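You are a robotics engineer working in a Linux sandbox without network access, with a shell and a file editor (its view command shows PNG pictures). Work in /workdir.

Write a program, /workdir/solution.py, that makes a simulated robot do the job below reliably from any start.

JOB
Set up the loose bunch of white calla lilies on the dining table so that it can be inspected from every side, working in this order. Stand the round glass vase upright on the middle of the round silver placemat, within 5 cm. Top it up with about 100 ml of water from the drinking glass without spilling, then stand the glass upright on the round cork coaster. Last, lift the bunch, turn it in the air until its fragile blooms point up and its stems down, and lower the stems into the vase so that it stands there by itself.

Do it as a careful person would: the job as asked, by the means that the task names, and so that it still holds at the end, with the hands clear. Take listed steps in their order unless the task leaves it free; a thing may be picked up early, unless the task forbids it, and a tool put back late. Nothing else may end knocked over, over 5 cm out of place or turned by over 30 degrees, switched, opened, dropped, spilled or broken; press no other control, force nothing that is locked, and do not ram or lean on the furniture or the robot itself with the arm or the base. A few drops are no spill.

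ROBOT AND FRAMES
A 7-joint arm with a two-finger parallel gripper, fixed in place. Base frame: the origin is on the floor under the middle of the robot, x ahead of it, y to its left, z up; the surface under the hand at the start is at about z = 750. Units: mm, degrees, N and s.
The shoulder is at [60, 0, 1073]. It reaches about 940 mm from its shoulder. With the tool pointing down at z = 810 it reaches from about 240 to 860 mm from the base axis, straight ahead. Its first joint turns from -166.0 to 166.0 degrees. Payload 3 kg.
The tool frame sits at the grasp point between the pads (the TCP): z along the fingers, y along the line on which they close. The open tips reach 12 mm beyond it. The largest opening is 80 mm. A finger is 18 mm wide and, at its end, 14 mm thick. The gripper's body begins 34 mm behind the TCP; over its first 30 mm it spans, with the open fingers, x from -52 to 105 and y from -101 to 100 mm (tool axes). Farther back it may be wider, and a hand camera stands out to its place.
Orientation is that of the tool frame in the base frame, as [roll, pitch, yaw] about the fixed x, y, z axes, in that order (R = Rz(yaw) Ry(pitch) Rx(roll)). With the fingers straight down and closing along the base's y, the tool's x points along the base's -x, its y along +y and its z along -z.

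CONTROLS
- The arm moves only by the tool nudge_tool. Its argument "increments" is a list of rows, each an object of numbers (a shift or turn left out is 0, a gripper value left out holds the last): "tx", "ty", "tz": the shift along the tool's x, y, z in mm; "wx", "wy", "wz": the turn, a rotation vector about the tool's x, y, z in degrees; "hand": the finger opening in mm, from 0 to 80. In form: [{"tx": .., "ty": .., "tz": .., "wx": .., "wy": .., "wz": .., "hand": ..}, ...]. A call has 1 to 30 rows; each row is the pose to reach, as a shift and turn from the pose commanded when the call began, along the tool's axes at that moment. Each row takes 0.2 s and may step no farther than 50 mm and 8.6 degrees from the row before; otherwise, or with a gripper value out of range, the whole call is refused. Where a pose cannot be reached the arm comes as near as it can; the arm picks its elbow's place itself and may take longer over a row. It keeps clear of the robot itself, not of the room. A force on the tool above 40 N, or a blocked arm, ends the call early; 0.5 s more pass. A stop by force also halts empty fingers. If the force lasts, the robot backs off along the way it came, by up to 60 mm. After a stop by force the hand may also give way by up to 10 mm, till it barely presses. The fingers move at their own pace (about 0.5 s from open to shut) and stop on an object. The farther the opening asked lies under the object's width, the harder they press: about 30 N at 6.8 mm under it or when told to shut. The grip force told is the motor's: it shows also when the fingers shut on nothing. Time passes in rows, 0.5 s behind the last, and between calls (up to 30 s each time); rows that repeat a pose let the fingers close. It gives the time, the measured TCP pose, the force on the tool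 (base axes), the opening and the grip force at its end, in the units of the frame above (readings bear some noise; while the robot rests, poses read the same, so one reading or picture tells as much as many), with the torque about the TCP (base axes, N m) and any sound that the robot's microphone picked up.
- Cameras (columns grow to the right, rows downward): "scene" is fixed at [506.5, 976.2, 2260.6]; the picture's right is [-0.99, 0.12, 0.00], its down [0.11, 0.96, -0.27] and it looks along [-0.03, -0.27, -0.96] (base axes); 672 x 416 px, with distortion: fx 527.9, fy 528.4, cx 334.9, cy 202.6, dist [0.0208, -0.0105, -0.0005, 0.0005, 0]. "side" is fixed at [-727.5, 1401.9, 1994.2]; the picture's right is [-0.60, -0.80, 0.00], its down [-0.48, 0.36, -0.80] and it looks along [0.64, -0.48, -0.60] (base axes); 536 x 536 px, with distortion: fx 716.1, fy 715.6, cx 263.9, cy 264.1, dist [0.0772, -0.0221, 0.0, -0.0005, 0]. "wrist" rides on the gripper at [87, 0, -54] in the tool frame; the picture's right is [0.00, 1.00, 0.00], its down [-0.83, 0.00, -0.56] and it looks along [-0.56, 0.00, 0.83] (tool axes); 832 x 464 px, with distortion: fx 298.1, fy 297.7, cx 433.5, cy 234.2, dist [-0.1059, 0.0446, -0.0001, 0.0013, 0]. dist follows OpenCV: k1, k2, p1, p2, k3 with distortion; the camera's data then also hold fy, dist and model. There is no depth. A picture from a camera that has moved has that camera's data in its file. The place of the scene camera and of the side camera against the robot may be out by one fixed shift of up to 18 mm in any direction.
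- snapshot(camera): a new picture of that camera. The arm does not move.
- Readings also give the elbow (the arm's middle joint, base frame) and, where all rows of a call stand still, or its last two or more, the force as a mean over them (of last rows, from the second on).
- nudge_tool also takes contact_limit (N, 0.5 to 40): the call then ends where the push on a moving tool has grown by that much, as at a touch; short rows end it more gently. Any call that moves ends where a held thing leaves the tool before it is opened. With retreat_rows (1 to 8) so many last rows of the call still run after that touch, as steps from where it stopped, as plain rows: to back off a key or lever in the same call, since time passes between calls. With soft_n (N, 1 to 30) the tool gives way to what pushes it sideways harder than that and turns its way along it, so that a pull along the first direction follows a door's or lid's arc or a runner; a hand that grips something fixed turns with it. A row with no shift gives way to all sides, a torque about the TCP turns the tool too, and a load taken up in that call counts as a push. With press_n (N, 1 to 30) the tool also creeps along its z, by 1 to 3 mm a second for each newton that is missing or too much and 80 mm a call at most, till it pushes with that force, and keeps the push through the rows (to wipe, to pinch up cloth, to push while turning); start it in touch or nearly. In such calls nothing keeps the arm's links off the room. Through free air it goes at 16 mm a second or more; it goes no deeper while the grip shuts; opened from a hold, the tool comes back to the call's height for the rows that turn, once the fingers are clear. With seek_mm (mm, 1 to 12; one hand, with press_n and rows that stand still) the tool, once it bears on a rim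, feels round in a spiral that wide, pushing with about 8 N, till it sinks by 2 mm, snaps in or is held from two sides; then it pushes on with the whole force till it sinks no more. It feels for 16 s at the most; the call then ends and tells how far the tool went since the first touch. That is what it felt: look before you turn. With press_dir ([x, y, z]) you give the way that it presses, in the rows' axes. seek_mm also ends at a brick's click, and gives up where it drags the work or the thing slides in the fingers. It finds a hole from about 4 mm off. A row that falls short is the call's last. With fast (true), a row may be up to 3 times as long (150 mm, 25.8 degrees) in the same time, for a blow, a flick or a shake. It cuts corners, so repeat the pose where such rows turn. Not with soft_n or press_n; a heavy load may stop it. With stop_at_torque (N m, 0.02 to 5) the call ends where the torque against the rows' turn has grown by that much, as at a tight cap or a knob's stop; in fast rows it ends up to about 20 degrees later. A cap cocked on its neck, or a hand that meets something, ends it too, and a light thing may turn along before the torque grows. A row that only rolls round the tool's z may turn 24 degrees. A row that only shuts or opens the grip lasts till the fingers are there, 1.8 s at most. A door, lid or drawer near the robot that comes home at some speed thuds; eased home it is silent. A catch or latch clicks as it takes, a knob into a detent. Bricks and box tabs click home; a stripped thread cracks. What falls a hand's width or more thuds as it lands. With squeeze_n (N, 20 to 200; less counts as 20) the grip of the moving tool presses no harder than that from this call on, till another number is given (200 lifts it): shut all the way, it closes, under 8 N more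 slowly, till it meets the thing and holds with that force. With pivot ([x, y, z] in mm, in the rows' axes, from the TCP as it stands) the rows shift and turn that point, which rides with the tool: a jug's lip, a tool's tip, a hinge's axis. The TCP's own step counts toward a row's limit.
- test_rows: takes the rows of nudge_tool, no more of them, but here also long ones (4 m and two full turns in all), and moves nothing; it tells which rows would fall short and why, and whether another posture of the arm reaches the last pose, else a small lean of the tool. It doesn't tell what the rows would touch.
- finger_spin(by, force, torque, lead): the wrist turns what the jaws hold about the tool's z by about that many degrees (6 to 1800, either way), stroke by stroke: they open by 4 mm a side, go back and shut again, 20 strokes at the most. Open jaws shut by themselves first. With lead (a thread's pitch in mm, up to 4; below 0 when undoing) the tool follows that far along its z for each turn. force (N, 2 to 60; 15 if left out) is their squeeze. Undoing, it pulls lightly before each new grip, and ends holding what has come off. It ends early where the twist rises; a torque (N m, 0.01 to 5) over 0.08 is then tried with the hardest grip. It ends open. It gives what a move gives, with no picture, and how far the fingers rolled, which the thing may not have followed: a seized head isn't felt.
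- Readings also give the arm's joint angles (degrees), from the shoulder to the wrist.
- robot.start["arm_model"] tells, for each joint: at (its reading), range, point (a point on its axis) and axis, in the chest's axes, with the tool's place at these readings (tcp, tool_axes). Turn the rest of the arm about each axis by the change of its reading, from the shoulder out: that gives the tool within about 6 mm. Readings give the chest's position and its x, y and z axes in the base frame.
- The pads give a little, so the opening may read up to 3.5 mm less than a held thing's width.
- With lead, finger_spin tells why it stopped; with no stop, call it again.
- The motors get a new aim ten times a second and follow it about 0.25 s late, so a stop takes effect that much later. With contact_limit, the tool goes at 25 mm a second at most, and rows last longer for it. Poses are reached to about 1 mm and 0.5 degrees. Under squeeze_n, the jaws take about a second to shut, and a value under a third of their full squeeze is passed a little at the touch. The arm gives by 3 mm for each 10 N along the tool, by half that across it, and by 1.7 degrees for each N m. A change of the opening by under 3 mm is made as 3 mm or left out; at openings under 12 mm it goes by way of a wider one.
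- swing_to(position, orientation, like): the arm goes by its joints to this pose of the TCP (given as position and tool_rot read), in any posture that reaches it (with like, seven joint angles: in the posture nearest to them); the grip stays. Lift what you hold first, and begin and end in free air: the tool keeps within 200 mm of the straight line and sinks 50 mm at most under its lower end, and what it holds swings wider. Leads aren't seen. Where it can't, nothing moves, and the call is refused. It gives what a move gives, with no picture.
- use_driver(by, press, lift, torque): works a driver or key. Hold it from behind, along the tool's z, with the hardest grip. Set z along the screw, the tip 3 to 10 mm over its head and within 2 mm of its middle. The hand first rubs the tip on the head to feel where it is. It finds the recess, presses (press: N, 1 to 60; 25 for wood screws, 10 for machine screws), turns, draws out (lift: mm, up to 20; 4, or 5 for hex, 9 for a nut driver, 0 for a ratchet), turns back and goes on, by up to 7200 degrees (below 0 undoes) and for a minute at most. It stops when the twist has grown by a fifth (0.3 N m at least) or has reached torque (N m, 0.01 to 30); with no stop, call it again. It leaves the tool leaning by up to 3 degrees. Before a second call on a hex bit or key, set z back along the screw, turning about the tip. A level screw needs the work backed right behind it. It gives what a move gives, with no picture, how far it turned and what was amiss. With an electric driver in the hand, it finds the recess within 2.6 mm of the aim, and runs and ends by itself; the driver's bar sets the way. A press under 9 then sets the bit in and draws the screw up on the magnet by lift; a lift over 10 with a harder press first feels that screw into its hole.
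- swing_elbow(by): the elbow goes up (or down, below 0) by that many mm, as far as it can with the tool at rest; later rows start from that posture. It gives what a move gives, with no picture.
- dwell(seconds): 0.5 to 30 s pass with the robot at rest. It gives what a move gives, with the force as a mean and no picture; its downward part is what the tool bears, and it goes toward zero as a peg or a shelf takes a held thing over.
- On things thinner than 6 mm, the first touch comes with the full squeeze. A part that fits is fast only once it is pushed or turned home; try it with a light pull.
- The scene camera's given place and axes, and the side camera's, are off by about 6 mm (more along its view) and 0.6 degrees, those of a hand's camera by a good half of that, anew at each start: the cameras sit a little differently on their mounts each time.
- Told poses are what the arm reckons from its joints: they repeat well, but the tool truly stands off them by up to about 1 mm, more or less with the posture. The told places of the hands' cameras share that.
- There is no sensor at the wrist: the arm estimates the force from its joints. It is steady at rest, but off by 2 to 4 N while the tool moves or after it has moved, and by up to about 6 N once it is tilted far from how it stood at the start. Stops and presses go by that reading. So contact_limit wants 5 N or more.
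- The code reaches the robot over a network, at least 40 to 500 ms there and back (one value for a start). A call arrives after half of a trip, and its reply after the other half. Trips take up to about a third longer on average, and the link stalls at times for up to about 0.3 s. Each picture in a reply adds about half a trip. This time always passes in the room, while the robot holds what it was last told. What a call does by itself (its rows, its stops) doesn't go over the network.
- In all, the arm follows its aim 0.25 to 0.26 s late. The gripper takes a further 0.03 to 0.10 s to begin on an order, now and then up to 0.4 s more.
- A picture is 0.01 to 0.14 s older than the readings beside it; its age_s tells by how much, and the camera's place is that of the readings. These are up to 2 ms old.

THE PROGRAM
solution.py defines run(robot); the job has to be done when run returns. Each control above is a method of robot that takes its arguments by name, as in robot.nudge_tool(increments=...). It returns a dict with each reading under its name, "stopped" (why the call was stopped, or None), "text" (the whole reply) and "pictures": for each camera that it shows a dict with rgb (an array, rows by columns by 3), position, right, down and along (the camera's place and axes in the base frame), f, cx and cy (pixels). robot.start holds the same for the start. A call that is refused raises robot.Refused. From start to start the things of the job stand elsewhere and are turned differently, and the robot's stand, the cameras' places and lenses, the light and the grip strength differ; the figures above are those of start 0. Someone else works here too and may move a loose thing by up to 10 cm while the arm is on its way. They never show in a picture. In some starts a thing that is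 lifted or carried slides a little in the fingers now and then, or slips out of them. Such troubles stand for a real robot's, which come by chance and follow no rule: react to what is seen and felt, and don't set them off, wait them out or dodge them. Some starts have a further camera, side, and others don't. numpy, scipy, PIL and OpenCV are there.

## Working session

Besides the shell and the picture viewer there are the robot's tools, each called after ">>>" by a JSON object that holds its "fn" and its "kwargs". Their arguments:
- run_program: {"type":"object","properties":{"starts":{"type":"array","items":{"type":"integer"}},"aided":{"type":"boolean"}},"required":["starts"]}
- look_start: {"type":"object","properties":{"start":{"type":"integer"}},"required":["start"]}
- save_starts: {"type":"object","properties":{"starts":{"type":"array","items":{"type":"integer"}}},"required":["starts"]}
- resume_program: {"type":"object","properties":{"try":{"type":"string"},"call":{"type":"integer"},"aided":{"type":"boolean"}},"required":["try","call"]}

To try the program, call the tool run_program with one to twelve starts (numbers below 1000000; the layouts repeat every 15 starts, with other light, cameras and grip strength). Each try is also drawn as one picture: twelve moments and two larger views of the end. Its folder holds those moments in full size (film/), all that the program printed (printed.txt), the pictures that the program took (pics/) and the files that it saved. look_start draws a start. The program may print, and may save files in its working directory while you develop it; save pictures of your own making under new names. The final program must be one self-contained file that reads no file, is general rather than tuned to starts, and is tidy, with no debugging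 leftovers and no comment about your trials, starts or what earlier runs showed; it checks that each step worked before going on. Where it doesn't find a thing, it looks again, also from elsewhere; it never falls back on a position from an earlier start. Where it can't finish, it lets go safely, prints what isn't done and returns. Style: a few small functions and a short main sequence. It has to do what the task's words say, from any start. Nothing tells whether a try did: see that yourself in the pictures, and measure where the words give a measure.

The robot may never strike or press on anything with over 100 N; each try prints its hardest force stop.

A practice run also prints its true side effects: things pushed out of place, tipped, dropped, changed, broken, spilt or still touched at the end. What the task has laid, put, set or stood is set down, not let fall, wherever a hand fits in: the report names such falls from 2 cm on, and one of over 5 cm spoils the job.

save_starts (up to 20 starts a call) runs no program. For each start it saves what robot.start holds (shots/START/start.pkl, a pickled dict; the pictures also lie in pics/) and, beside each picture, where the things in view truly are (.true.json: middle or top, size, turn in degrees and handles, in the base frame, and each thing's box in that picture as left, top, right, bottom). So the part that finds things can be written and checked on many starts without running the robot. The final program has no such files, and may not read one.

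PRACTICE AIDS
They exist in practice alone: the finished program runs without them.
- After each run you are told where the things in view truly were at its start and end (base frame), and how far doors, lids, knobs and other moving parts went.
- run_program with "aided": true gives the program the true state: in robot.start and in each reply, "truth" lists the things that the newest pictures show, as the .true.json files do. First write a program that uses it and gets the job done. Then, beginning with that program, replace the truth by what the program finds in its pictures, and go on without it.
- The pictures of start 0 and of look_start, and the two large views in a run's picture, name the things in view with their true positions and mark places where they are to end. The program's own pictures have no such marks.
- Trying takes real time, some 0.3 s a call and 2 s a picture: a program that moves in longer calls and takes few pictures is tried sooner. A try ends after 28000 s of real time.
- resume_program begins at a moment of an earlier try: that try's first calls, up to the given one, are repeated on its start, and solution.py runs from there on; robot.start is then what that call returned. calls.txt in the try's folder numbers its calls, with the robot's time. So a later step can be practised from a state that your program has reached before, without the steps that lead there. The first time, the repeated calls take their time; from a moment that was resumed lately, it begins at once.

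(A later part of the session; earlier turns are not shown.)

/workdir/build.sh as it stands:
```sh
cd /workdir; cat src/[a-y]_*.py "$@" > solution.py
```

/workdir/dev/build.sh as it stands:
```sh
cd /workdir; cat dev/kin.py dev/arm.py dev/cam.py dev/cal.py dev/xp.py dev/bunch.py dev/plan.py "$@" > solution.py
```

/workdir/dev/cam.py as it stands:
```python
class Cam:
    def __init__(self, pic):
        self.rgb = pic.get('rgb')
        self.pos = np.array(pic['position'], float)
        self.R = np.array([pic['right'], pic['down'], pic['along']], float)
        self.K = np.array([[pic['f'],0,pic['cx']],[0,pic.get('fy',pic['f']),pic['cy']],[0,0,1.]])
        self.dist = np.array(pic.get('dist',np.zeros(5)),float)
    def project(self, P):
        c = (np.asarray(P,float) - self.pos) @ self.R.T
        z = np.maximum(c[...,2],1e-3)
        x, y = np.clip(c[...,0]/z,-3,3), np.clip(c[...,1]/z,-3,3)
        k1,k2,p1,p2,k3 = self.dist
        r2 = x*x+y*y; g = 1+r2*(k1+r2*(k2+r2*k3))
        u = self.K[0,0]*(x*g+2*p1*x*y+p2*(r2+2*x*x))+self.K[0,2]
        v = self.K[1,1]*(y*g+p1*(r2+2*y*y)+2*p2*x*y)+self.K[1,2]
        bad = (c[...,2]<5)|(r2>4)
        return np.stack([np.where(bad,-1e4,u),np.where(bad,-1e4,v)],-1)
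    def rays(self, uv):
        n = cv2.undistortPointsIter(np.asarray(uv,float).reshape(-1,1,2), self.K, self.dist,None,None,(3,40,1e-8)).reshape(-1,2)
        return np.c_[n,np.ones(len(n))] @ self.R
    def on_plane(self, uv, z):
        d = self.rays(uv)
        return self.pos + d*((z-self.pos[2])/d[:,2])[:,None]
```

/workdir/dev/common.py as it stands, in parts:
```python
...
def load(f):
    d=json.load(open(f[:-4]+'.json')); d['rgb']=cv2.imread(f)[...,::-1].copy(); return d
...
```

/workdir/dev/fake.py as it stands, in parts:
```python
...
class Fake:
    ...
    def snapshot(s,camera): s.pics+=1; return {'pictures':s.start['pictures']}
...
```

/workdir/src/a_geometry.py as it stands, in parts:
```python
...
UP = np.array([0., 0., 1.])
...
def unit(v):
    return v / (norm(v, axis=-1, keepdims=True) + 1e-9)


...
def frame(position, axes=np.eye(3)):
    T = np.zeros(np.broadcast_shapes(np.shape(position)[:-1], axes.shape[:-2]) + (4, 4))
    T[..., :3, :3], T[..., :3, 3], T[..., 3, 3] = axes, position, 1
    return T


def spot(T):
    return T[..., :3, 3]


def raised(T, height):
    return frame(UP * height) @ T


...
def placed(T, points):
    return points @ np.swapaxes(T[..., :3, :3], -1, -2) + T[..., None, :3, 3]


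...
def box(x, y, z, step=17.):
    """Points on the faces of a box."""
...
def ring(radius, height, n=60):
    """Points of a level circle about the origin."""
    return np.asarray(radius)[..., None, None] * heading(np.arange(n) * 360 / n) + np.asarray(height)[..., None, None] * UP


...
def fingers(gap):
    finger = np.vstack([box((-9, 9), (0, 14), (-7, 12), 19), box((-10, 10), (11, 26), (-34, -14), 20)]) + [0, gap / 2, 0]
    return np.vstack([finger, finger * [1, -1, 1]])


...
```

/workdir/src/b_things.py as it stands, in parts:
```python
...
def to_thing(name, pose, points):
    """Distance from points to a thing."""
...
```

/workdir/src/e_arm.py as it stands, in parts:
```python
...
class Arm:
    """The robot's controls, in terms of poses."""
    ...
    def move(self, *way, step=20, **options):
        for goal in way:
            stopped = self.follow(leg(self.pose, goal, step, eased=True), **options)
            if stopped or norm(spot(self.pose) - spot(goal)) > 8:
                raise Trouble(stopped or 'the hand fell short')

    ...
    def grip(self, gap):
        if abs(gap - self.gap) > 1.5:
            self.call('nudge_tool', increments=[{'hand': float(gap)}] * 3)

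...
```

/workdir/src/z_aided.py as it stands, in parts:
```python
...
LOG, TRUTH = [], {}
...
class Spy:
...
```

View /workdir/dev/m.png

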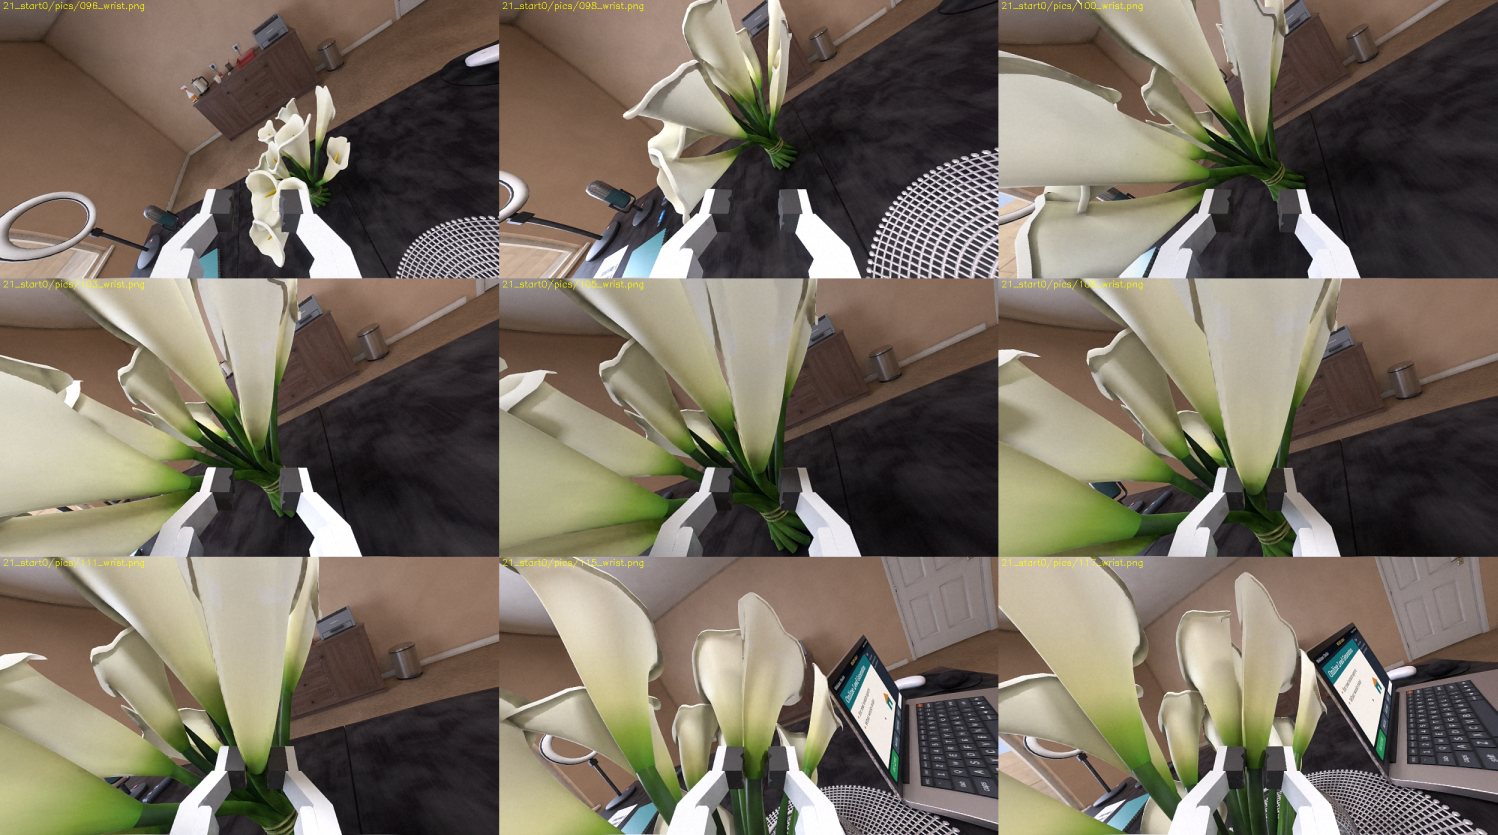

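```bash
cd /workdir; cat dev/p1.py | head -70; cat > dev/x1.py <<'E'
def show(robot,arm,tag):
    r=robot.dwell(seconds=1.0); robot.snapshot(camera='scene'); t=TRUTH['bunch']
    print(tag,r['time'],np.round(r['position']),'gap',r['finger_gap'],r['grip_force'],'F',r['force'],'M',r['moment'],t['centre'],t['yaw'],t['tilt'])
def run(robot):
    warnings.simplefilter('ignore')
    robot=Spy(robot); robot.tag='bunch'; arm=Arm(robot)
    show(robot,arm,'open'); arm.grip(0); show(robot,arm,'shut')
    arm.move(raised(arm.pose,25),step=3)
    for k in range(4): show(robot,arm,'up'); robot.dwell(seconds=3)
    arm.move(raised(arm.pose,100),step=5); show(robot,arm,'high')
    arm.move(raised(arm.pose,-50),step=5); show(robot,arm,'lower')
E
sh build.sh src/z_aided.py dev/x1.py
```

```text
import sys,time
exec(open('dev/common.py').read()); exec(open('dev/bunch.py').read()); exec(open('dev/plan.py').read())
STEM={'C':np.array([(34,30,112),(40,36,120),(45.5,41.5,128),(51.5,47.5,136),(55.5,54,144),(58.5,60,152)]),
'D':np.array([(-13,39,112),(-15,45,120),(-17,49.5,128),(-19.5,54,136),(-22,60,144),(-25,67,152),(-27,74,160)])}
def place(i):
    t=truth(i); b=t['calla lily bunch']; Y=turn(UP,b['yaw']); return np.r_[b['centre'][:2],750]+Y@[13,-1,0],Y,np.r_[t['round placemat']['centre'][:2],807]
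def nrm(v): return v/np.linalg.norm(v,axis=-1,keepdims=True)
HC=hand_cloud(16); FC=finger_cloud(26,7)
def paths(X,S,side,c,Y):
    f=lambda z:np.stack([np.interp(z,S[:,2],S[:,k]) for k in range(3)],-1)
    h,az,dip,s=X[:,:4].T; a,d=np.radians(az),np.radians(dip)
    z=-np.c_[np.cos(a)*np.cos(d),np.sin(a)*np.cos(d),np.sin(d)]; y=nrm(np.cross(z,f(h+5)-f(h-5)))*side
    R=np.stack([np.cross(y,z),y,z],-1); p=f(h)-z*s[:,None]
    W=np.concatenate([np.zeros((len(X),1,6)),np.cumsum(X[:,5:].reshape(len(X),-1,6),1)],1)
    W=np.concatenate([W,W[:,-1:]+[0,0,250,0,0,0]],1)
    D=np.concatenate([W[:,:1]]+[W[:,k:k+1]+(W[:,k+1:k+2]-W[:,k:k+1])*(np.arange(1,n+1)/n)[:,None] for k,n in enumerate((3,4,4,4,5))],1)
    P=(p[:,None]+D[...,:3])@Y.T+c; Rs=Y@Rot.from_rotvec(np.radians(D[...,3:].reshape(-1,3))).as_matrix().reshape(len(X),-1,3,3)@R[:,None]
    return P,Rs
def evaluate(X,S,side,c,Y,m,q0,full=False):
    P,Rs=paths(X,S,side,c,Y)
    Hh=HC@np.swapaxes(Rs,-1,-2)+P[:,:,None]; Ff=FC@np.swapaxes(Rs[:,:5],-1,-2)+P[:,:5,None]
    hb=bunch_d(Hh,c,Y).min(-1); hv=np.minimum(ball_d(Hh,m,76),Hh[...,2]-750).min(-1); fb=bunch_d(Ff,c,Y).min(-1)
    q=np.tile(q0,(len(X),1)); q[:,6]+=X[:,4]
    Q,E=track(q,[(P[:,0],Rs[:,0])]*2+[(P[:,k],Rs[:,k]) for k in range(P.shape[1])]); Q,E=Q[:,2:],E[:,2:]
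    B=arm_balls(Q); ab=(bunch_d(B,c,Y)-ARM_R).min(-1); av=(ball_d(B,m,76)-ARM_R).min(-1); at=(B[...,2]-750-ARM_R).min(-1)
    lim=np.minimum(Q-Q_LO,Q_HI-Q).min(-1)
    h,s=X[:,0],X[:,3]
    terms=np.concatenate([hb,hv*.6,fb*1.5+3,ab*.6,av*.6,at*.6,lim*3,30-E*15,(np.c_[h-126,142-h]*3+4),np.c_[s+3,5-s]*4+4],1)
    if full: return 'hb %.0f hv %.0f fb %.0f ab %.0f av %.0f at %.0f lim %.0f E %.1f q %s'%(hb.min(),hv.min(),fb.min(),ab.min(),av.min(),at.min(),lim.min(),E.max(),Q[0,0].round())
    return -2*np.log(np.exp(np.clip(-terms/2,-50,200)).sum(1))-0.01*np.abs(X[:,5:]).sum(1)*0.3,Q[:,0]
def optimise(name,side,az,dip,c,Y,m,rng,iters=45,N=60):
    S=STEM[name]; u=heading(az)
    x=np.r_[135,az,dip,2,0,np.r_[u*25,0,0,0],np.r_[u*50,0,0,0],np.r_[u*50,0,0,0],np.r_[u*50+UP*30,0,0,0]]
    P,Rs=paths(x[None],S,side,c,Y); Q=postures(P[0,0],Rs[0,0],step=3)
    if not len(Q): return []
    B=arm_balls(Q); d=(np.minimum(np.minimum(bunch_d(B,c,Y),ball_d(B,m,76)),B[...,2]-750)-ARM_R).min(-1)+np.minimum(np.minimum(Q-Q_LO,Q_HI-Q).min(1),10)
    seeds=[]
    for k in np.argsort(-d):
        if all(np.abs(Q[k]-s)[3:].max()>60 for s in seeds) and d[k]>-25: seeds.append(Q[k])
    out=[]
    for q0 in seeds[:3]:
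        mu=x.copy(); sg=np.r_[2,4,2,1,5,[4,4,4,1.5,1.5,1.5],np.tile([14,14,10,5,5,5],3)]; best=(-1e9,)
        for it in range(iters):
            X=mu+rng.normal(size=(N,len(x)))*sg*(1-it/iters*0.85)*0.7; X[0]=mu
            s,Qs=evaluate(X,S,side,c,Y,m,q0); o=np.argsort(-s)[:N//6]
            if s[o[0]]>best[0]: best=(s[o[0]],X[o[0]].copy(),q0.copy())
            mu=X[o].mean(0); q0=Qs[o[0]]; mu[4]=0
        out.append((best[0],best[1],evaluate(best[1][None],S,side,c,Y,m,best[2],True)))
    return out
if __name__=='__main__':
  rng=np.random.default_rng(0)
  for i in map(int,sys.argv[1].split(',')):
    c,Y,m=place(i)
    for name,side,az,dip in ([('C',1,11,-15),('C',-1,11,-18),('C',-1,45,-16)] if i!=12 else [('D',-1,100,-16),('D',1,100,-16),('C',1,11,-15)]):
        t=time.time()
        for s,x,txt in optimise(name,side,az,dip,c,Y,m,rng):
            P,Rs=paths(x[None],STEM[name],side,c,Y)
            print(i,name,side,az,'%.1f'%s,x[:4].round(),'camup %.1f'%Rs[0,0,2,0],txt,np.cumsum(x[5:].reshape(-1,6),0).round().astype(int).tolist() if s>-6 else '',flush=True)
```

>>> {"fn": "resume_program", "kwargs": {"try": "runs/021_start0", "call": 89, "aided": true}}

```text
start 0: the program ran to its end; ended at 184 s after 24 calls; force stops 0; side effects: lilies is still touched; picture: runs/022_start0/film.png
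truly, at the start (base frame, mm): glass vase middle [310.0, 500.0, 805.0], turned -90.0 degrees; round placemat middle [616.0, 484.0, 751.0], turned -90.0 degrees; drinking glass middle [178.0, 259.0, 805.0], turned -179.0 degrees; cork coaster middle [136.0, 401.0, 753.0], turned -156.0 degrees; calla lily bunch middle [399.0, 842.0, 903.0], turned -90.0 degrees; glass vase top [310.0, 500.0, 757.0], turned -90.0 degrees
truly, at the end (base frame, mm): glass vase middle [615.0, 484.0, 806.0], turned -113.0 degrees; round placemat middle [616.0, 484.0, 751.0], turned -90.0 degrees; drinking glass middle [131.0, 401.0, 811.0], turned -165.0 degrees; cork coaster middle [136.0, 401.0, 753.0], turned -156.0 degrees; calla lily bunch middle [389.0, 807.0, 902.0], turned -82.0 degrees; glass vase top [615.0, 484.0, 759.0], turned -113.0 degrees; laptop lid middle [821.0, 755.0, 872.0], turned to 101.5 degrees (shut 0.0, open 105.0); escape key middle [807.0, 614.0, 766.0], slid to -0.0 (shut 0.0, open 2.0); dim key middle [816.0, 631.0, 765.0], slid to -0.0 (shut 0.0, open 2.0); bright key middle [826.0, 649.0, 765.0], slid to -0.0 (shut 0.0, open 2.0); mute key middle [836.0, 666.0, 765.0], slid to -0.0 (shut 0.0, open 2.0)
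truly, parts that move: dial turns from 0 (shut) to 355 (open) degrees: 0 at the start, 0 to 0 on the way, 0 at the end; escape key slides from 0 (shut) to 2 (open) mm: -0 at the start, -0 to -0 on the way, -0 at the end; grave key slides from 0 (shut) to 2 (open) mm: -0 at the start, -0 to -0 on the way, -0 at the end; dim key slides from 0 (shut) to 2 (open) mm: -0 at the start, -0 to -0 on the way, -0 at the end; tab key slides from 0 (shut) to 2 (open) mm: -0 at the start, -0 to -0 on the way, -0 at the end; 1 key slides from 0 (shut) to 2 (open) mm: -0 at the start, -0 to -0 on the way, -0 at the end; caps lock key slides from 0 (shut) to 2 (open) mm: -0 at the start, -0 to -0 on the way, -0 at the end; bright key slides from 0 (shut) to 2 (open) mm: -0 at the start, -0 to -0 on the way, -0 at the end
open 146.3 [450. 773. 885.] gap 26.4 0.1 F [0.3, -1.9, -0.7] M [-0.32, -0.16, 0.31] [399.0, 842.0, 903.0] -90.0 0
shut 149.4 [450. 773. 885.] gap 12.0 29.9 F [0.0, -2.7, 0.9] M [-0.25, -0.17, 0.43] [399.0, 841.0, 903.0] -89.0 0
up 153.4 [450. 773. 910.] gap 11.8 30.3 F [1.1, -0.5, -3.5] M [-0.32, -0.4, 0.37] [394.0, 837.0, 917.0] -84.0 7
up 158.6 [450. 773. 910.] gap 11.8 29.7 F [1.0, -0.4, -3.5] M [-0.32, -0.39, 0.35] [394.0, 837.0, 916.0] -84.0 8
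up 163.8 [450. 773. 910.] gap 11.8 30.2 F [1.0, -0.4, -3.5] M [-0.31, -0.37, 0.35] [394.0, 837.0, 916.0] -84.0 8
up 169.1 [450. 773. 910.] gap 11.8 29.8 F [1.1, -0.5, -3.5] M [-0.31, -0.39, 0.37] [394.0, 836.0, 916.0] -84.0 8
high 179.1 [ 450.  773. 1010.] gap 14.6 29.9 F [2.0, -0.3, -3.7] M [-0.33, -0.56, 0.57] [389.0, 807.0, 952.0] -82.0 56
lower 183.5 [450. 773. 960.] gap 14.6 30.0 F [2.1, -1.4, -4.0] M [-0.31, -0.37, 0.49] [389.0, 807.0, 902.0] -82.0 56
```

```bash
cd /workdir; cat > dev/x1.py <<'E'
def show(robot,arm,tag):
    robot.snapshot(camera='scene'); t=TRUTH['bunch']; r=arm.state
    print(tag,r['time'],np.round(r['position']),'gap',r['finger_gap'],r['grip_force'],t['centre'],t['yaw'],t['tilt'])
def run(robot):
    warnings.simplefilter('ignore')
    robot=Spy(robot); robot.tag='bunch'; arm=Arm(robot)
    arm.grip(0); T=arm.pose
    for h in range(15,140,15):
        arm.move(raised(T,h),step=1.5); show(robot,arm,h)
E
sh build.sh src/z_aided.py dev/x1.py
```

```text
(no output)
```

>>> {"fn": "resume_program", "kwargs": {"try": "runs/021_start0", "call": 89, "aided": true}}

```text
start 0: the program ran to its end; ended at 171 s after 19 calls; force stops 0; side effects: lilies is still touched; picture: runs/023_start0/film.png
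truly, at the start (base frame, mm): glass vase middle [310.0, 500.0, 805.0], turned -90.0 degrees; round placemat middle [616.0, 484.0, 751.0], turned -90.0 degrees; drinking glass middle [178.0, 259.0, 805.0], turned -179.0 degrees; cork coaster middle [136.0, 401.0, 753.0], turned -156.0 degrees; calla lily bunch middle [399.0, 842.0, 903.0], turned -90.0 degrees; glass vase top [310.0, 500.0, 757.0], turned -90.0 degrees
truly, at the end (base frame, mm): glass vase middle [615.0, 484.0, 806.0], turned -113.0 degrees; round placemat middle [616.0, 484.0, 751.0], turned -90.0 degrees; drinking glass middle [131.0, 401.0, 811.0], turned -165.0 degrees; cork coaster middle [136.0, 401.0, 753.0], turned -156.0 degrees; calla lily bunch middle [394.0, 836.0, 1027.0], turned -84.0 degrees; glass vase top [615.0, 484.0, 759.0], turned -113.0 degrees; laptop lid middle [821.0, 755.0, 872.0], turned to 101.5 degrees (shut 0.0, open 105.0)
truly, parts that move: laptop lid turns from 0 (shut) to 105 (open) degrees: 101.5 at the start, 101.5 to 101.5 on the way, 101.5 at the end; escape key slides from 0 (shut) to 2 (open) mm: -0 at the start, -0 to -0 on the way, -0 at the end; dim key slides from 0 (shut) to 2 (open) mm: -0 at the start, -0 to -0 on the way, -0 at the end; bright key slides from 0 (shut) to 2 (open) mm: -0 at the start, -0 to -0 on the way, -0 at the end; mute key slides from 0 (shut) to 2 (open) mm: -0 at the start, -0 to -0 on the way, -0 at the end; record key slides from 0 (shut) to 2 (open) mm: -0 at the start, -0 to -0 on the way, -0 at the end; grave key slides from 0 (shut) to 2 (open) mm: -0 at the start, -0 to -0 on the way, -0 at the end; 1 key slides from 0 (shut) to 2 (open) mm: -0 at the start, -0 to -0 on the way, -0 at the end
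15 148.9 [450. 773. 899.] gap 11.8 30.7 [395.0, 838.0, 907.0] -85.0 7
30 151.8 [451. 773. 916.] gap 11.8 30.2 [394.0, 837.0, 924.0] -84.0 6
45 154.4 [449. 772. 930.] gap 11.8 29.7 [393.0, 836.0, 938.0] -84.0 7
60 157.3 [450. 773. 945.] gap 11.8 29.9 [394.0, 837.0, 952.0] -85.0 7
75 160.2 [449. 772. 960.] gap 11.8 29.6 [393.0, 837.0, 967.0] -85.0 7
90 163.1 [450. 773. 976.] gap 11.8 29.8 [393.0, 837.0, 983.0] -84.0 7
105 165.8 [450. 772. 991.] gap 11.8 29.8 [393.0, 836.0, 998.0] -84.0 7
120 168.4 [ 450.  772. 1005.] gap 11.8 30.3 [394.0, 836.0, 1012.0] -84.0 7
135 171.3 [ 450.  773. 1021.] gap 11.8 30.2 [394.0, 836.0, 1028.0] -84.0 7
```

```bash
cd /workdir; cat dev/bunch.py | head -40; cat dev/g8.py | head -50; cat dev/common.py | head -60
```

```text
# The bunch in its own frame (origin under the tied stems). Per flower: three points of the stem, six of the bloom's rim.
FLOWERS = np.array([
    [13, -6, 62, 35, -15, 106, 70, -32, 127, 179, -42, 211, 127, -87, 221, 134, -123, 184, 159, -118, 141, 196, -75, 153, 165, -42, 172],
    [13, 2, 62, 42, 2, 110, 95, 5, 159, 134, 45, 258, 91, 10, 251, 136, -27, 252, 125, -20, 219, 198, 0, 269, 182, 37, 278],
    [10, 10, 62, 29, 26, 106, 56, 54, 144, 41, 100, 243, 6, 101, 205, 40, 126, 210, 97, 104, 189, 110, 100, 223, 99, 122, 252],
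    [-3, 14, 62, -14, 39, 112, -24, 66, 152, -54, 121, 264, -33, 149, 284, -19, 141, 231, -55, 119, 185, -118, 133, 222, -100, 137, 266],
    [-15, 8, 62, -34, 20, 105, -53, 29, 134, -105, 43, 260, -103, 55, 265, -144, 85, 245, -138, 67, 170, -222, 23, 189, -161, 1, 211],
    [-13, -3, 62, -33, 0, 108, -47, -3, 149, -42, -40, 251, -8, -5, 270, -41, 11, 227, -75, 8, 240, -101, 1, 249, -98, -44, 241],
    [-4, -12, 62, -19, -17, 100, -26, -28, 118, 7, -85, 228, -84, -64, 181, -121, -82, 155, -107, -119, 129, -67, -150, 143, -20, -145, 166],
    [8, -10, 62, 25, -16, 108, 46, -27, 160, 93, 14, 228, 70, -15, 250, 63, -49, 277, 80, -82, 238, 148, -74, 226, 166, -57, 218],
    [3, -4, 62, 7, -8, 110, 22, -20, 165, -15, -9, 262, 1, -35, 230, 38, -43, 220, 57, -14, 227, 57, -8, 249, 34, 24, 247],
    [3, 6, 62, 16, 15, 110, 25, 29, 168, 1, -23, 234, 90, 38, 308, 61, 91, 305, 60, 73, 257, -7, 71, 265, -25, 57, 275],
], float).reshape(10, 9, 3)

def between(a, b, n):
    return a + np.linspace(0, 1, n).reshape((n,) + (1,) * np.ndim(a)) * (b - a)

def stem_points(n):
    low, mid, top = FLOWERS[:, 0], FLOWERS[:, 1], FLOWERS[:, 2]
    foot = low * [-1.6, -1.6, 0.1]
    return np.concatenate([between(foot, low * [0.7, 0.7, 0.8], n), between(low, mid, n), between(mid, top, n)]).reshape(-1, 3)

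def bloom_points(along, across, n):
    base, rim = FLOWERS[:, 2:3], FLOWERS[:, 3:]
    middle = rim.mean(1, keepdims=True)
    rim = between(rim, np.roll(rim, 1, 1), n + 1)[:-1]
    return np.array([base + t * (middle - base) + s * (0.1 + 0.9 * t ** 1.25) * (rim - middle) for t in along for s in across]).reshape(-1, 3)
import sys; A2=sys.argv; sys.argv=['x']
exec(open('dev/g7.py').read())
exec(open('dev/bunch.py').read()); SP=stem_points(20)
Ds=ndi.gaussian_filter(D,1.2)
def sd(P): return ndi.map_coordinates(Ds,((P-org)/2).reshape(-1,3).T,order=1,mode='nearest').reshape(P.shape[:-1])
PG=grid([0,0,4],[9,40,12],[3,1.5,3]); Hc=hand_cloud(22)
def pose(x): return np.array(x[3:6]),tool_axes(x[0]+180,x[1],x[2])
def quality(p,R):
    m=dist(PG@R.T+p)<0.5
    if m.sum()<4: return None
    G=PG[m]; y0,y1=G[:,1].min(),G[:,1].max()
    c=np.array([G[G[:,1]<y0+1.6].mean(0),G[G[:,1]>y1-1.6].mean(0)]); W=c@R.T+p
    n=np.stack([sd(W+e*2)-sd(W-e*2) for e in np.eye(3)],-1); n/=np.linalg.norm(n,axis=1,keepdims=True)+1e-9
    l=unit(W[1]-W[0]+1e-6); ang=np.degrees(np.arccos(np.clip([-n[0]@l,n[1]@l],-1,1))).max()
    return y0,y1,ang,W,c
FC={w:finger_cloud(w,5) for w in range(20,81,4)}
def score(x,pl,full=False):
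    p,R=pose(x); P=H@R.T+p; hc=min(dist(P).min(),P[:,2].min()+1)
    if hc<-6: return hc-100
    q=quality(p,R)
    if q is None: return -100
    w=int(np.clip(4*np.ceil((2*max(-q[0],q[1])+10)/4),20,80)); Q=FC[w]@R.T+p; fc=min(dist(Q).min(),Q[:,2].min())
    green=float(np.linalg.norm(q[3][:,None]-SP,axis=-1).min(1).max()<9 or q[3][:,2].max()<112)
    s=min(hc,fc+4,(36-q[2])/2,(11-q[4][:,2].max())*1.5,12-abs(q[0]+q[1])*1.5,10 if green>0.5 else -20)
    if s<-8: return s-60
    u=heading(x[0]); PQ=np.vstack([P,Q]); ap=min(dist(P+u*k).min() for k in (10,20,35,50,70,90,115,140)); s=min(s,ap)
    ac,post=arm_c(p,R,*pl)
    if post is None:
        c,yaw=pl; Y=turn(UP,yaw); v=c+Y@p-SHOULDER-Y@R[:,2]*207; a=v@Y@R[:,2]; ac=-20-0.3*max(0,np.hypot(a,np.linalg.norm(v-a*(Y@R[:,2]))-88)-715)
    if full: return 'ap %.0f '%ap+'c %s '%q[4][:,[0,2]].round().astype(int).tolist()+'hand %.0f fin %.0f w %.0f ang %.0f arm %.0f %s'%(hc,fc,q[1]-q[0],q[2],ac,None if post is None else post.round())
    return min(s,ac)+0.02*(s+min(ac,15))
if len(A2)>1:
  rng=np.random.default_rng(int(A2[2]))
  N=400000; X=rng.uniform([-100,-25,-180,-20,-45,15],[60,50,180,85,60,160],(N,6)); X=X[dist(X[:,3:])<6]
  keep=[]
  for x in X:
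      p,R=pose(x); P=Hc@R.T+p
      if P[:,2].min()>-4 and dist(P).min()>-3: keep.append(x)
  X=np.array(keep); print(len(X),flush=True)
  for i in map(int,A2[1].split(',')):
    pl=place(i); sc=np.array([score(x,pl) for x in X]); out=[]
    for k in np.argsort(-sc)[:45]:
        x,s=X[k],sc[k]
        for it in range(700):
            y=x+rng.normal(size=6)*[4,3,4,3,3,3]*(1 if it<300 else .4)*(rng.random(6)<0.6); sy=score(y,pl)
            if sy>=s: x,s=y,sy
            if it==300 and s<-15: break
        out.append((s,x))
    print('start',i)
    seen=[]
import json,pickle,glob,os
exec(open('/workdir/dev/kin.py').read()); exec(open('/workdir/dev/cam.py').read()); exec(open('/workdir/dev/body.py').read())
def start(i): return pickle.load(open(f'/workdir/shots/{i}/start.pkl','rb'))
def truth(i):
    T={}
    for c in ('scene','side','wrist'):
        f=f'/workdir/shots/{i}/pics/000_{c}.true.json'
        if os.path.exists(f):
            for t in json.load(open(f))['things']:
                if 'centre' in t: T[t['name']]=t
    return T
def load(f):
    d=json.load(open(f[:-4]+'.json')); d['rgb']=cv2.imread(f)[...,::-1].copy(); return d
def rect(cam,c,w=130,z0=740,z1=980,s=2.0,grid=20,gamma=0.7):
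    u=unit(np.r_[c[:2]-cam.pos[:2],0]); r=np.cross(u,UP)
    xs=np.arange(-w,w,1/s); zs=np.arange(z1,z0,-1/s)
    P=np.r_[c[:2],0]+xs[None,:,None]*r+zs[:,None,None]*UP
    uv=cam.project(P).astype(np.float32)
    im=cv2.remap(cam.rgb[...,::-1],uv[...,0],uv[...,1],cv2.INTER_CUBIC)
    im=(255*(im/255.)**gamma).astype(np.uint8); g=im.copy()
    if grid:
      for x in range(-int(w//grid)*grid,int(w),grid):
        cv2.line(g,(int((x+w)*s),0),(int((x+w)*s),g.shape[0]),(0,0,255) if x==0 else (255,255,0),1)
      for z in range(750,int(z1),grid):
        cv2.line(g,(0,int((z1-z)*s)),(g.shape[1],int((z1-z)*s)),(255,255,0),1); cv2.putText(im,str(z-750),(0,int((z1-z)*s)),0,0.4,(0,255,255));cv2.putText(g,str(z-750),(0,int((z1-z)*s)),0,0.4,(0,255,255))
    return cv2.addWeighted(im,0.7,g,0.3,0)
def tile(ims,cols):
    h=max(i.shape[0] for i in ims); w=max(i.shape[1] for i in ims)
    M=np.zeros((((len(ims)+cols-1)//cols)*h,cols*w,3),np.uint8)
    for k,i in enumerate(ims):
        r,c=divmod(k,cols); M[r*h:r*h+i.shape[0],c*w:c*w+i.shape[1]]=i if i.ndim==3 else i[...,None]
    return M
exec(open('/workdir/dev/arm.py').read())
exec(open('/workdir/dev/cal.py').read())
```

```bash
cd /workdir; cat dev/g7.py | head -20; cat > dev/s1.py <<'E'
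exec(open('/workdir/src/a_geometry.py').read()); exec(open('/workdir/src/b_things.py').read())
import re
D=np.load('/workdir/dev/D3.npy'); print(D.shape)
E
python3 dev/s1.py
```

```text
import sys; A=sys.argv; sys.argv=['x']
exec(open('dev/g6.py').read())
F=finger_cloud(70,5); H=hand_cloud(9)
def pose(x):
    az,dip,roll,h,s=x; R=tool_axes(az+180,dip,roll); return np.array([0,0,h])-R[:,2]*s,R
def hand_c(x):
    p,R=pose(x); P=H@R.T+p; t=P[:,2].min()+3; c=min(dist(P).min(),t)
    if c<2: return c
    u=heading(x[0]); return min(c,min(dist(P+u*k).min() for k in (8,16,25,35,50,65,80,100,120)))
def arm_c(p,R,c,yaw):
    Y=turn(UP,yaw); Q=postures(c+Y@p,Y@R,step=3)
    if not len(Q): return -50,None
    B=(arm_balls(Q)-c)@Y
    d=(np.minimum(np.minimum(dist(B),B[...,2]),np.linalg.norm(B-[345,218,57],axis=-1)-76)-ARM_R).min(1)
    return d.max(),Q[d.argmax()]
if len(A)>1:
  PL={i:place(i) for i in (1,0,6,2,5,12)}
  for s in (4,8):
    print('s',s)
    for az in range(-150,101,8):
(300, 250, 220)
```

```bash
cd /workdir; grep -n "org" dev/g6.py dev/g5.py | head; cat > dev/s1.py <<'E'
exec(open('/workdir/src/a_geometry.py').read()); exec(open('/workdir/src/b_things.py').read())
D=np.load('/workdir/dev/D3.npy')
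E
grep -n "def dist" -A4 dev/g6.py
```

```text
dev/g5.py:8:D=np.load('dev/D3.npy' if os.path.exists('dev/D3.npy') else 'dev/D2.npy').astype('f'); org=np.array([gx[0],gy[0],0])-60
dev/g5.py:10:    I=np.rint((P-org)/2).astype(int); J=np.clip(I,0,np.array(D.shape)-1); return D[J[...,0],J[...,1],J[...,2]]+2*np.linalg.norm(I-J,axis=-1)
```

```bash
cd /workdir; head -10 dev/g5.py | cut -c1-200; cat > dev/s1.py <<'E'
exec(open('/workdir/src/a_geometry.py').read()); exec(open('/workdir/src/b_things.py').read())
D=np.load('/workdir/dev/D3.npy').astype('f'); b=np.load('/workdir/dev/bunch2.npz'); 
E
python3 -c "
import numpy as np
b=np.load('/workdir/dev/bunch2.npz'); print({k:(b[k].shape,b[k].ravel()[:2]) for k in b})"
```

```text
exec(open('dev/common.py').read())
from scipy import ndimage as ndi
d=np.load('dev/bunch2.npz'); miss,gr,gx,gy,gz=[d[k] for k in ('miss','gr','gx','gy','gz')]
if not os.path.exists('dev/D2.npy'):
    occ=(miss<3.5)|((miss<6.5)&(gz>135)&(gr<0.4)); lab,n=ndi.label(occ); sz=np.bincount(lab.ravel()); sz[0]=0; occ=sz[lab]>150
    occ=ndi.binary_opening(occ,iterations=1)|((miss<2)&occ)
    O=np.pad(occ,30); D=np.where(O,1-ndi.distance_transform_edt(O)*2,ndi.distance_transform_edt(~O)*2-1).astype('f2'); np.save('dev/D2.npy',D)
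D=np.load('dev/D3.npy' if os.path.exists('dev/D3.npy') else 'dev/D2.npy').astype('f'); org=np.array([gx[0],gy[0],0])-60
def dist(P):
    I=np.rint((P-org)/2).astype(int); J=np.clip(I,0,np.array(D.shape)-1); return D[J[...,0],J[...,1],J[...,2]]+2*np.linalg.norm(I-J,axis=-1)
{'miss': ((240, 190, 160), array([99., 99.], dtype=float16)), 'gr': ((240, 190, 160), array([0., 0.], dtype=float16)), 'gx': ((240,), array([-240., -238.])), 'gy': ((190,), array([-190., -188.])), 'gz': ((160,), array([0., 2.]))}
```

```bash
cd /workdir; cat > dev/s0.py <<'E'
import glob
for f in sorted(glob.glob('/workdir/src/[a-y]_*.py')): exec(open(f).read())
warnings.simplefilter('ignore')
D=np.load('/workdir/dev/D3.npy').astype('f'); org=np.array([-300,-250,-60.])
def sdf(P): return ndimage.map_coordinates(D,((P-org)/2).reshape(-1,3).T,order=1,mode='nearest').reshape(P.shape[:-1])
def tile(ims,cols):
    h=max(i.shape[0] for i in ims); w=max(i.shape[1] for i in ims)
    M=np.zeros((((len(ims)+cols-1)//cols)*h,cols*w,3),np.uint8)
    for k,i in enumerate(ims):
        r,c=divmod(k,cols); M[r*h:r*h+i.shape[0],c*w:c*w+i.shape[1]]=i if i.ndim==3 else i[...,None]
    return M
E
cat > dev/s1.py <<'E'
exec(open('/workdir/dev/s0.py').read())
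ims=[]
for h in (60,80,100,110,120,130,140,155,170,185,200,220):
    R=100 if h<150 else 200; s=180/R
    X,Y=np.meshgrid(np.arange(-R,R,1/s),np.arange(R,-R,-1/s)); P=np.stack([X,Y,0*X+h],-1)
    im=np.zeros(X.shape+(3,),np.uint8); im[...,1]=(sdf(P)<0)*200; im[...,2]=(to_thing('bunch',np.eye(4),P)<1.6)*255
    st=20 if h<150 else 50
    for k in range(-R,R,st):
        i=int((k+R)*s); im[i,:,0]=255 if k==0 else 120; im[:,i,0]=255 if k==0 else 120
    cv2.putText(im,f'h{h} grid{st}',(3,15),0,0.5,(255,255,255)); ims.append(im)
cv2.imwrite('/workdir/dev/m.png',tile(ims,4))
E
python3 dev/s1.py
```

```text
(no output)
```

View /workdir/dev/m.png

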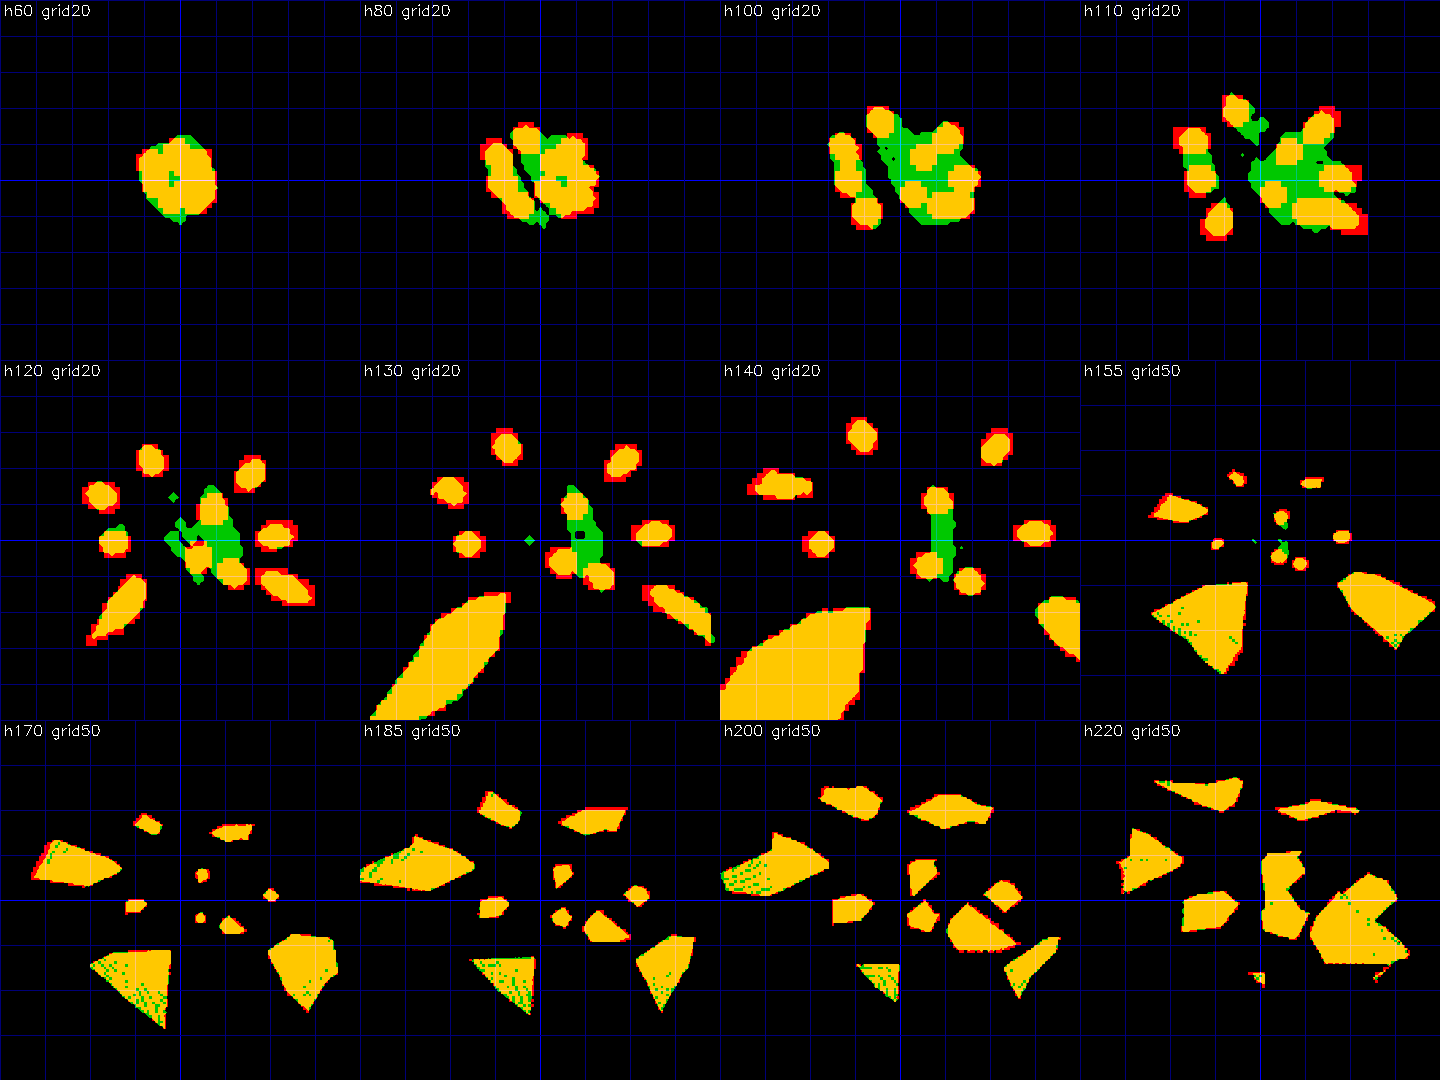

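```bash
cd /workdir; export OMP_NUM_THREADS=1 OPENBLAS_NUM_THREADS=1; cat > dev/s2.py <<'E'
exec(open('/workdir/dev/s0.py').read())
STEM={'C':np.array([(29,26,106),(34,30,112),(40,36,120),(45.5,41.5,128),(51.5,47.5,136),(55.5,54,144),(58.5,60,152)]),
'D':np.array([(-12,35,104),(-13,39,112),(-15,45,120),(-17,49.5,128),(-19.5,54,136),(-22,60,144),(-25,67,152),(-27,74,160)])}
DH=np.vstack([box((-17, 17), (-101, 101), (-34.1, -34),8), box((-27, 27), (-101, 101), (-100, -99.9), 12),
    box((-22, 22), (-101, 101), (-67.1, -67), 12), box((-52, -22), (-17, 17), (-82, -46), 12),
    box((78, 110), (-13, 13), (-86, -52), 8), box((20, 80), (-13, 13), (-100, -86), 12), box((-32, 32), (-95, 105), (-145, -110), 22), ring(46, -110, 12), ring(46, -150, 12)])
COM=np.array([5,15,195.])
def grip_pose(name,flip,h,az,dip,s):
    S=STEM[name]; f=lambda z:np.array([np.interp(z,S[:,2],S[:,k]) for k in range(3)])
    a,d=np.radians(az),np.radians(dip); z=-np.array([np.cos(a)*np.cos(d),np.sin(a)*np.cos(d),np.sin(d)])
    y=unit(np.cross(z,f(h+5)-f(h-5)))*flip
    return frame(f(h)-z*s,np.stack([np.cross(y,z),y,z],-1))
def torque(T): 
    m=np.cross(COM-spot(T),-UP)@T[:3,:3]; return m
if __name__=='__main__':
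 for name,azs in (('C',range(-12,100,6)),('D',range(54,170,6))):
  for flip in (1,-1):
    print(name,'flip',flip)
    for az in azs:
        row=[]
        for h in (114,120,126,132,138):
            best=(-99,)
            for dip in np.arange(-24,22,1.5):
              for s in (0,3):
                T=grip_pose(name,flip,h,az,dip,s); P=placed(T,DH); F=placed(T,fingers(24))
                tb=min(P[:,2].min(),spot(T)[2]+252*np.sin(np.radians(dip))-48)-4
                PF=np.vstack([P,F])+7*UP; rr=np.hypot(PF[:,0],PF[:,1]); v=to_thing('vase',np.eye(4),PF+8*UP); v=np.where(rr<42,99,v).min()
                c=min(sdf(P).min(),sdf(F).min()+8,tb+8,v+6)
                if c>best[0]: best=(c,dip,torque(T),T[2,0],sdf(P).min())
            row.append('%3.0f/%3.0f d%3.0f t%3.0f,%3.0f'%(best[0],best[4],best[1],abs(best[2][1]),abs(best[2][2])))
        if max(float(r.split('/')[0]) for r in row)>1: print('%4d'%az,'up' if best[3]>0 else 'dn',' | '.join(row))
E
python3 dev/s2.py
```

```text
C flip 1
  18 up  -4/ -4 d-16 t 35,  6 |  -1/ -1 d-16 t 41,  9 |   2/  2 d-18 t 46, 11 |   3/  3 d-18 t 51, 14 |   6/  6 d-20 t 55, 17
  24 up  -3/ -3 d-16 t 36,  3 |  -1/ -1 d-16 t 42,  5 |   3/  3 d-18 t 48,  7 |   6/  6 d-18 t 53,  9 |   9/  9 d-18 t 57, 11
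  30 up  -5/ -5 d-16 t 37,  1 |  -3/ -2 d-18 t 43,  1 |   0/  0 d-18 t 48,  2 |   3/  5 d-20 t 54,  4 |   8/  8 d-20 t 59,  5
  36 up  -7/ -7 d  8 t 34,  5 |  -3/ -3 d-18 t 43,  3 |  -1/ -1 d-18 t 49,  3 |   3/  3 d-20 t 55,  2 |   6/  6 d-20 t 60,  0
  42 up  -7/ -7 d 18 t 34,  8 |  -4/ -4 d-18 t 43,  7 |  -2/ -2 d-18 t 49,  7 |   2/  2 d-20 t 55,  7 |   6/  6 d-20 t 60,  6
  48 up  -6/ -6 d  4 t 32, 12 |  -5/ -5 d  6 t 42, 12 |  -2/ -2 d-18 t 48, 12 |   1/  1 d-20 t 54, 12 |   5/  5 d-20 t 59, 12
  54 up  -6/ -6 d  4 t 30, 15 |  -5/ -5 d-18 t 41, 15 |  -3/ -3 d-20 t 44, 16 |   2/  2 d-20 t 53, 17 |   5/  5 d-20 t 58, 17
  60 up  -6/ -6 d 10 t 26, 18 |  -4/ -4 d-18 t 39, 19 |  -3/ -3 d-18 t 45, 20 |   2/  2 d-20 t 51, 22 |   6/  6 d-20 t 57, 23
  66 up  -6/ -6 d  6 t 24, 21 |  -3/ -3 d-18 t 37, 22 |  -1/ -1 d-18 t 42, 24 |   3/  4 d-20 t 48, 26 |   7/  7 d-20 t 54, 28
  72 up  -6/ -6 d-16 t 28, 23 |  -3/ -1 d-18 t 34, 25 |   1/  1 d-18 t 40, 28 |   4/  4 d-18 t 45, 31 |   9/  9 d-20 t 51, 33
  78 up  -3/ -3 d-16 t 26, 25 |  -1/ -1 d-16 t 31, 29 |   3/  4 d-18 t 37, 31 |   7/  7 d-18 t 42, 35 |   9/ 11 d-20 t 48, 37
  84 up  -2/ -2 d-16 t 21, 27 |   2/  2 d-16 t 29, 31 |   4/  4 d-16 t 33, 35 |   7/  7 d-18 t 38, 38 |   9/ 10 d-20 t 44, 41
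  90 up  -4/ -4 d-16 t 21, 29 |  -3/ -3 d-18 t 26, 33 |  -2/ -2 d-18 t 30, 37 |   1/  1 d-20 t 35, 41 |   3/  4 d-21 t 41, 44
C flip -1
  18 dn  -5/ -5 d 10 t 32,  6 |  -2/ -2 d-14 t 41,  9 |   1/  1 d-16 t 46, 11 |   3/  3 d-18 t 51, 14 |   6/  6 d-20 t 55, 17
  24 dn  -2/ -2 d -6 t 36,  3 |   3/  3 d -8 t 42,  5 |   5/  6 d-12 t 47,  7 |  10/ 10 d-14 t 53,  9 |  12/ 12 d-18 t 57, 11
  30 dn   1/  2 d -4 t 37,  1 |   3/  4 d -8 t 43,  1 |   5/  7 d-10 t 48,  2 |   8/  9 d-14 t 54,  4 |  12/ 12 d-16 t 59,  6
  36 dn  -0/ -0 d -4 t 37,  5 |   2/  2 d -8 t 43,  4 |   5/  5 d-10 t 49,  3 |   7/  7 d-14 t 55,  2 |  10/ 10 d-16 t 60,  0
  42 dn  -1/  0 d -6 t 37,  8 |   1/  2 d -9 t 43,  8 |   3/  5 d-12 t 49,  7 |   6/  7 d-15 t 55,  7 |   9/ 11 d-18 t 60,  6
  48 dn  -1/ -0 d -6 t 36, 12 |   1/  2 d -9 t 42, 12 |   3/  4 d-12 t 48, 12 |   6/  6 d-15 t 54, 12 |   9/ 10 d-18 t 59, 12
  54 dn  -1/ -0 d -6 t 34, 15 |   1/  1 d -8 t 40, 16 |   3/  4 d-12 t 46, 17 |   6/  6 d-15 t 53, 17 |   9/  9 d-18 t 58, 17
  60 dn  -0/  1 d -6 t 32, 18 |   2/  2 d -8 t 38, 20 |   4/  4 d-12 t 44, 21 |   6/  7 d-15 t 50, 22 |   9/  9 d-18 t 57, 23
  66 dn   2/  2 d -6 t 29, 21 |   3/  3 d -8 t 36, 23 |   5/  6 d-12 t 42, 25 |   7/  8 d-15 t 48, 27 |   9/ 10 d-18 t 54, 28
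  72 dn   4/  4 d -6 t 26, 24 |   5/  5 d -9 t 33, 26 |   7/  8 d-12 t 38, 29 |   9/ 10 d-15 t 45, 31 |  11/ 11 d-16 t 51, 33
  78 dn   1/  1 d -9 t 24, 26 |   5/  5 d-10 t 30, 29 |   7/  7 d-12 t 35, 32 |  11/ 11 d-15 t 41, 35 |  12/ 13 d-16 t 47, 38
  84 dn  -2/ -2 d-14 t 23, 28 |   2/  2 d-15 t 28, 32 |   3/  4 d-16 t 33, 35 |   5/  5 d-16 t 38, 39 |   7/  7 d-16 t 43, 42
D flip 1
  72 up   2/  2 d-14 t 22, 25 |   2/  2 d-16 t 26, 27 |   0/  0 d-18 t 29, 29 |  -3/ -3 d-20 t 33, 32 |  -4/ -4 d-22 t 36, 34
  78 up   2/  2 d-15 t 25, 23 |   4/  4 d-16 t 29, 25 |   3/  3 d-16 t 32, 27 |   1/  1 d-20 t 35, 29 |   1/  1 d-21 t 39, 31
  84 up  -2/ -2 d-16 t 24, 20 |   1/  1 d-16 t 31, 22 |   3/  3 d-18 t 35, 24 |   3/  3 d-20 t 35, 25 |   7/  7 d-20 t 41, 28
  90 up  -3/ -3 d-16 t 29, 18 |  -2/ -2 d-18 t 31, 19 |   1/  1 d-18 t 37, 20 |   3/  5 d-20 t 40, 22 |   6/  6 d-20 t 44, 24
  96 up  -5/ -5 d-16 t 30, 15 |  -3/ -1 d-18 t 35, 16 |  -1/ -1 d-18 t 39, 17 |   3/  3 d-20 t 42, 18 |   5/  5 d-20 t 46, 20
 102 up  -7/ -7 d-16 t 32, 12 |  -3/ -2 d-18 t 37, 13 |  -1/ -1 d-18 t 40, 13 |   1/  1 d-20 t 44, 14 |   3/  3 d-20 t 48, 15
 108 up  -9/ -9 d-16 t 33,  9 |  -4/ -4 d-18 t 38,  9 |  -3/ -2 d-20 t 41, 10 |  -2/ -2 d-20 t 45, 10 |   3/  3 d-21 t 49, 11
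D flip -1
  78 dn   1/  2 d -6 t 24, 23 |   1/  2 d-10 t 28, 25 |   2/  2 d-15 t 32, 27 |   0/  0 d-18 t 35, 29 |  -1/ -1 d-20 t 39, 31
  84 dn   4/  5 d -3 t 26, 21 |   4/  5 d -8 t 30, 23 |   5/  6 d-12 t 34, 24 |   6/  6 d-16 t 38, 26 |   5/  6 d-18 t 41, 28
  90 dn   5/  5 d -2 t 28, 18 |   7/  7 d -4 t 32, 20 |   8/  8 d -8 t 36, 21 |  10/ 10 d-12 t 40, 23 |  10/ 12 d-16 t 44, 24
  96 dn   3/  3 d -2 t 30, 16 |   5/  6 d -6 t 35, 17 |   7/  7 d -9 t 38, 18 |   8/  9 d-14 t 42, 19 |  10/ 10 d-16 t 46, 20
 102 dn   2/  2 d -3 t 32, 13 |   4/  4 d -6 t 36, 13 |   5/  6 d-10 t 40, 14 |   6/  6 d-14 t 44, 15 |   8/  8 d-18 t 48, 15
 108 dn   1/  3 d -4 t 33, 10 |   3/  4 d -8 t 38, 10 |   4/  4 d-10 t 41, 10 |   6/  7 d-15 t 45, 10 |   8/  8 d-20 t 49, 11
 114 dn   1/  2 d -4 t 34,  7 |   3/  3 d -8 t 38,  6 |   4/  4 d-10 t 42,  6 |   6/  6 d-15 t 46,  6 |   8/  8 d-20 t 50,  6
 120 dn   1/  1 d -3 t 34,  3 |   3/  3 d -8 t 39,  2 |   4/  4 d-10 t 43,  2 |   6/  7 d-15 t 46,  2 |   7/  8 d-20 t 50,  1
 126 dn   1/  1 d -3 t 34,  0 |   3/  4 d -8 t 38,  1 |   5/  5 d-10 t 42,  2 |   6/  7 d-15 t 46,  3 |   4/  4 d-20 t 50,  3
 132 dn  -2/ -2 d -6 t 33,  3 |  -0/  0 d-10 t 38,  5 |   2/  2 d-14 t 42,  6 |   3/  3 d-18 t 46,  7 |  -1/ -1 d-21 t 49,  8
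```

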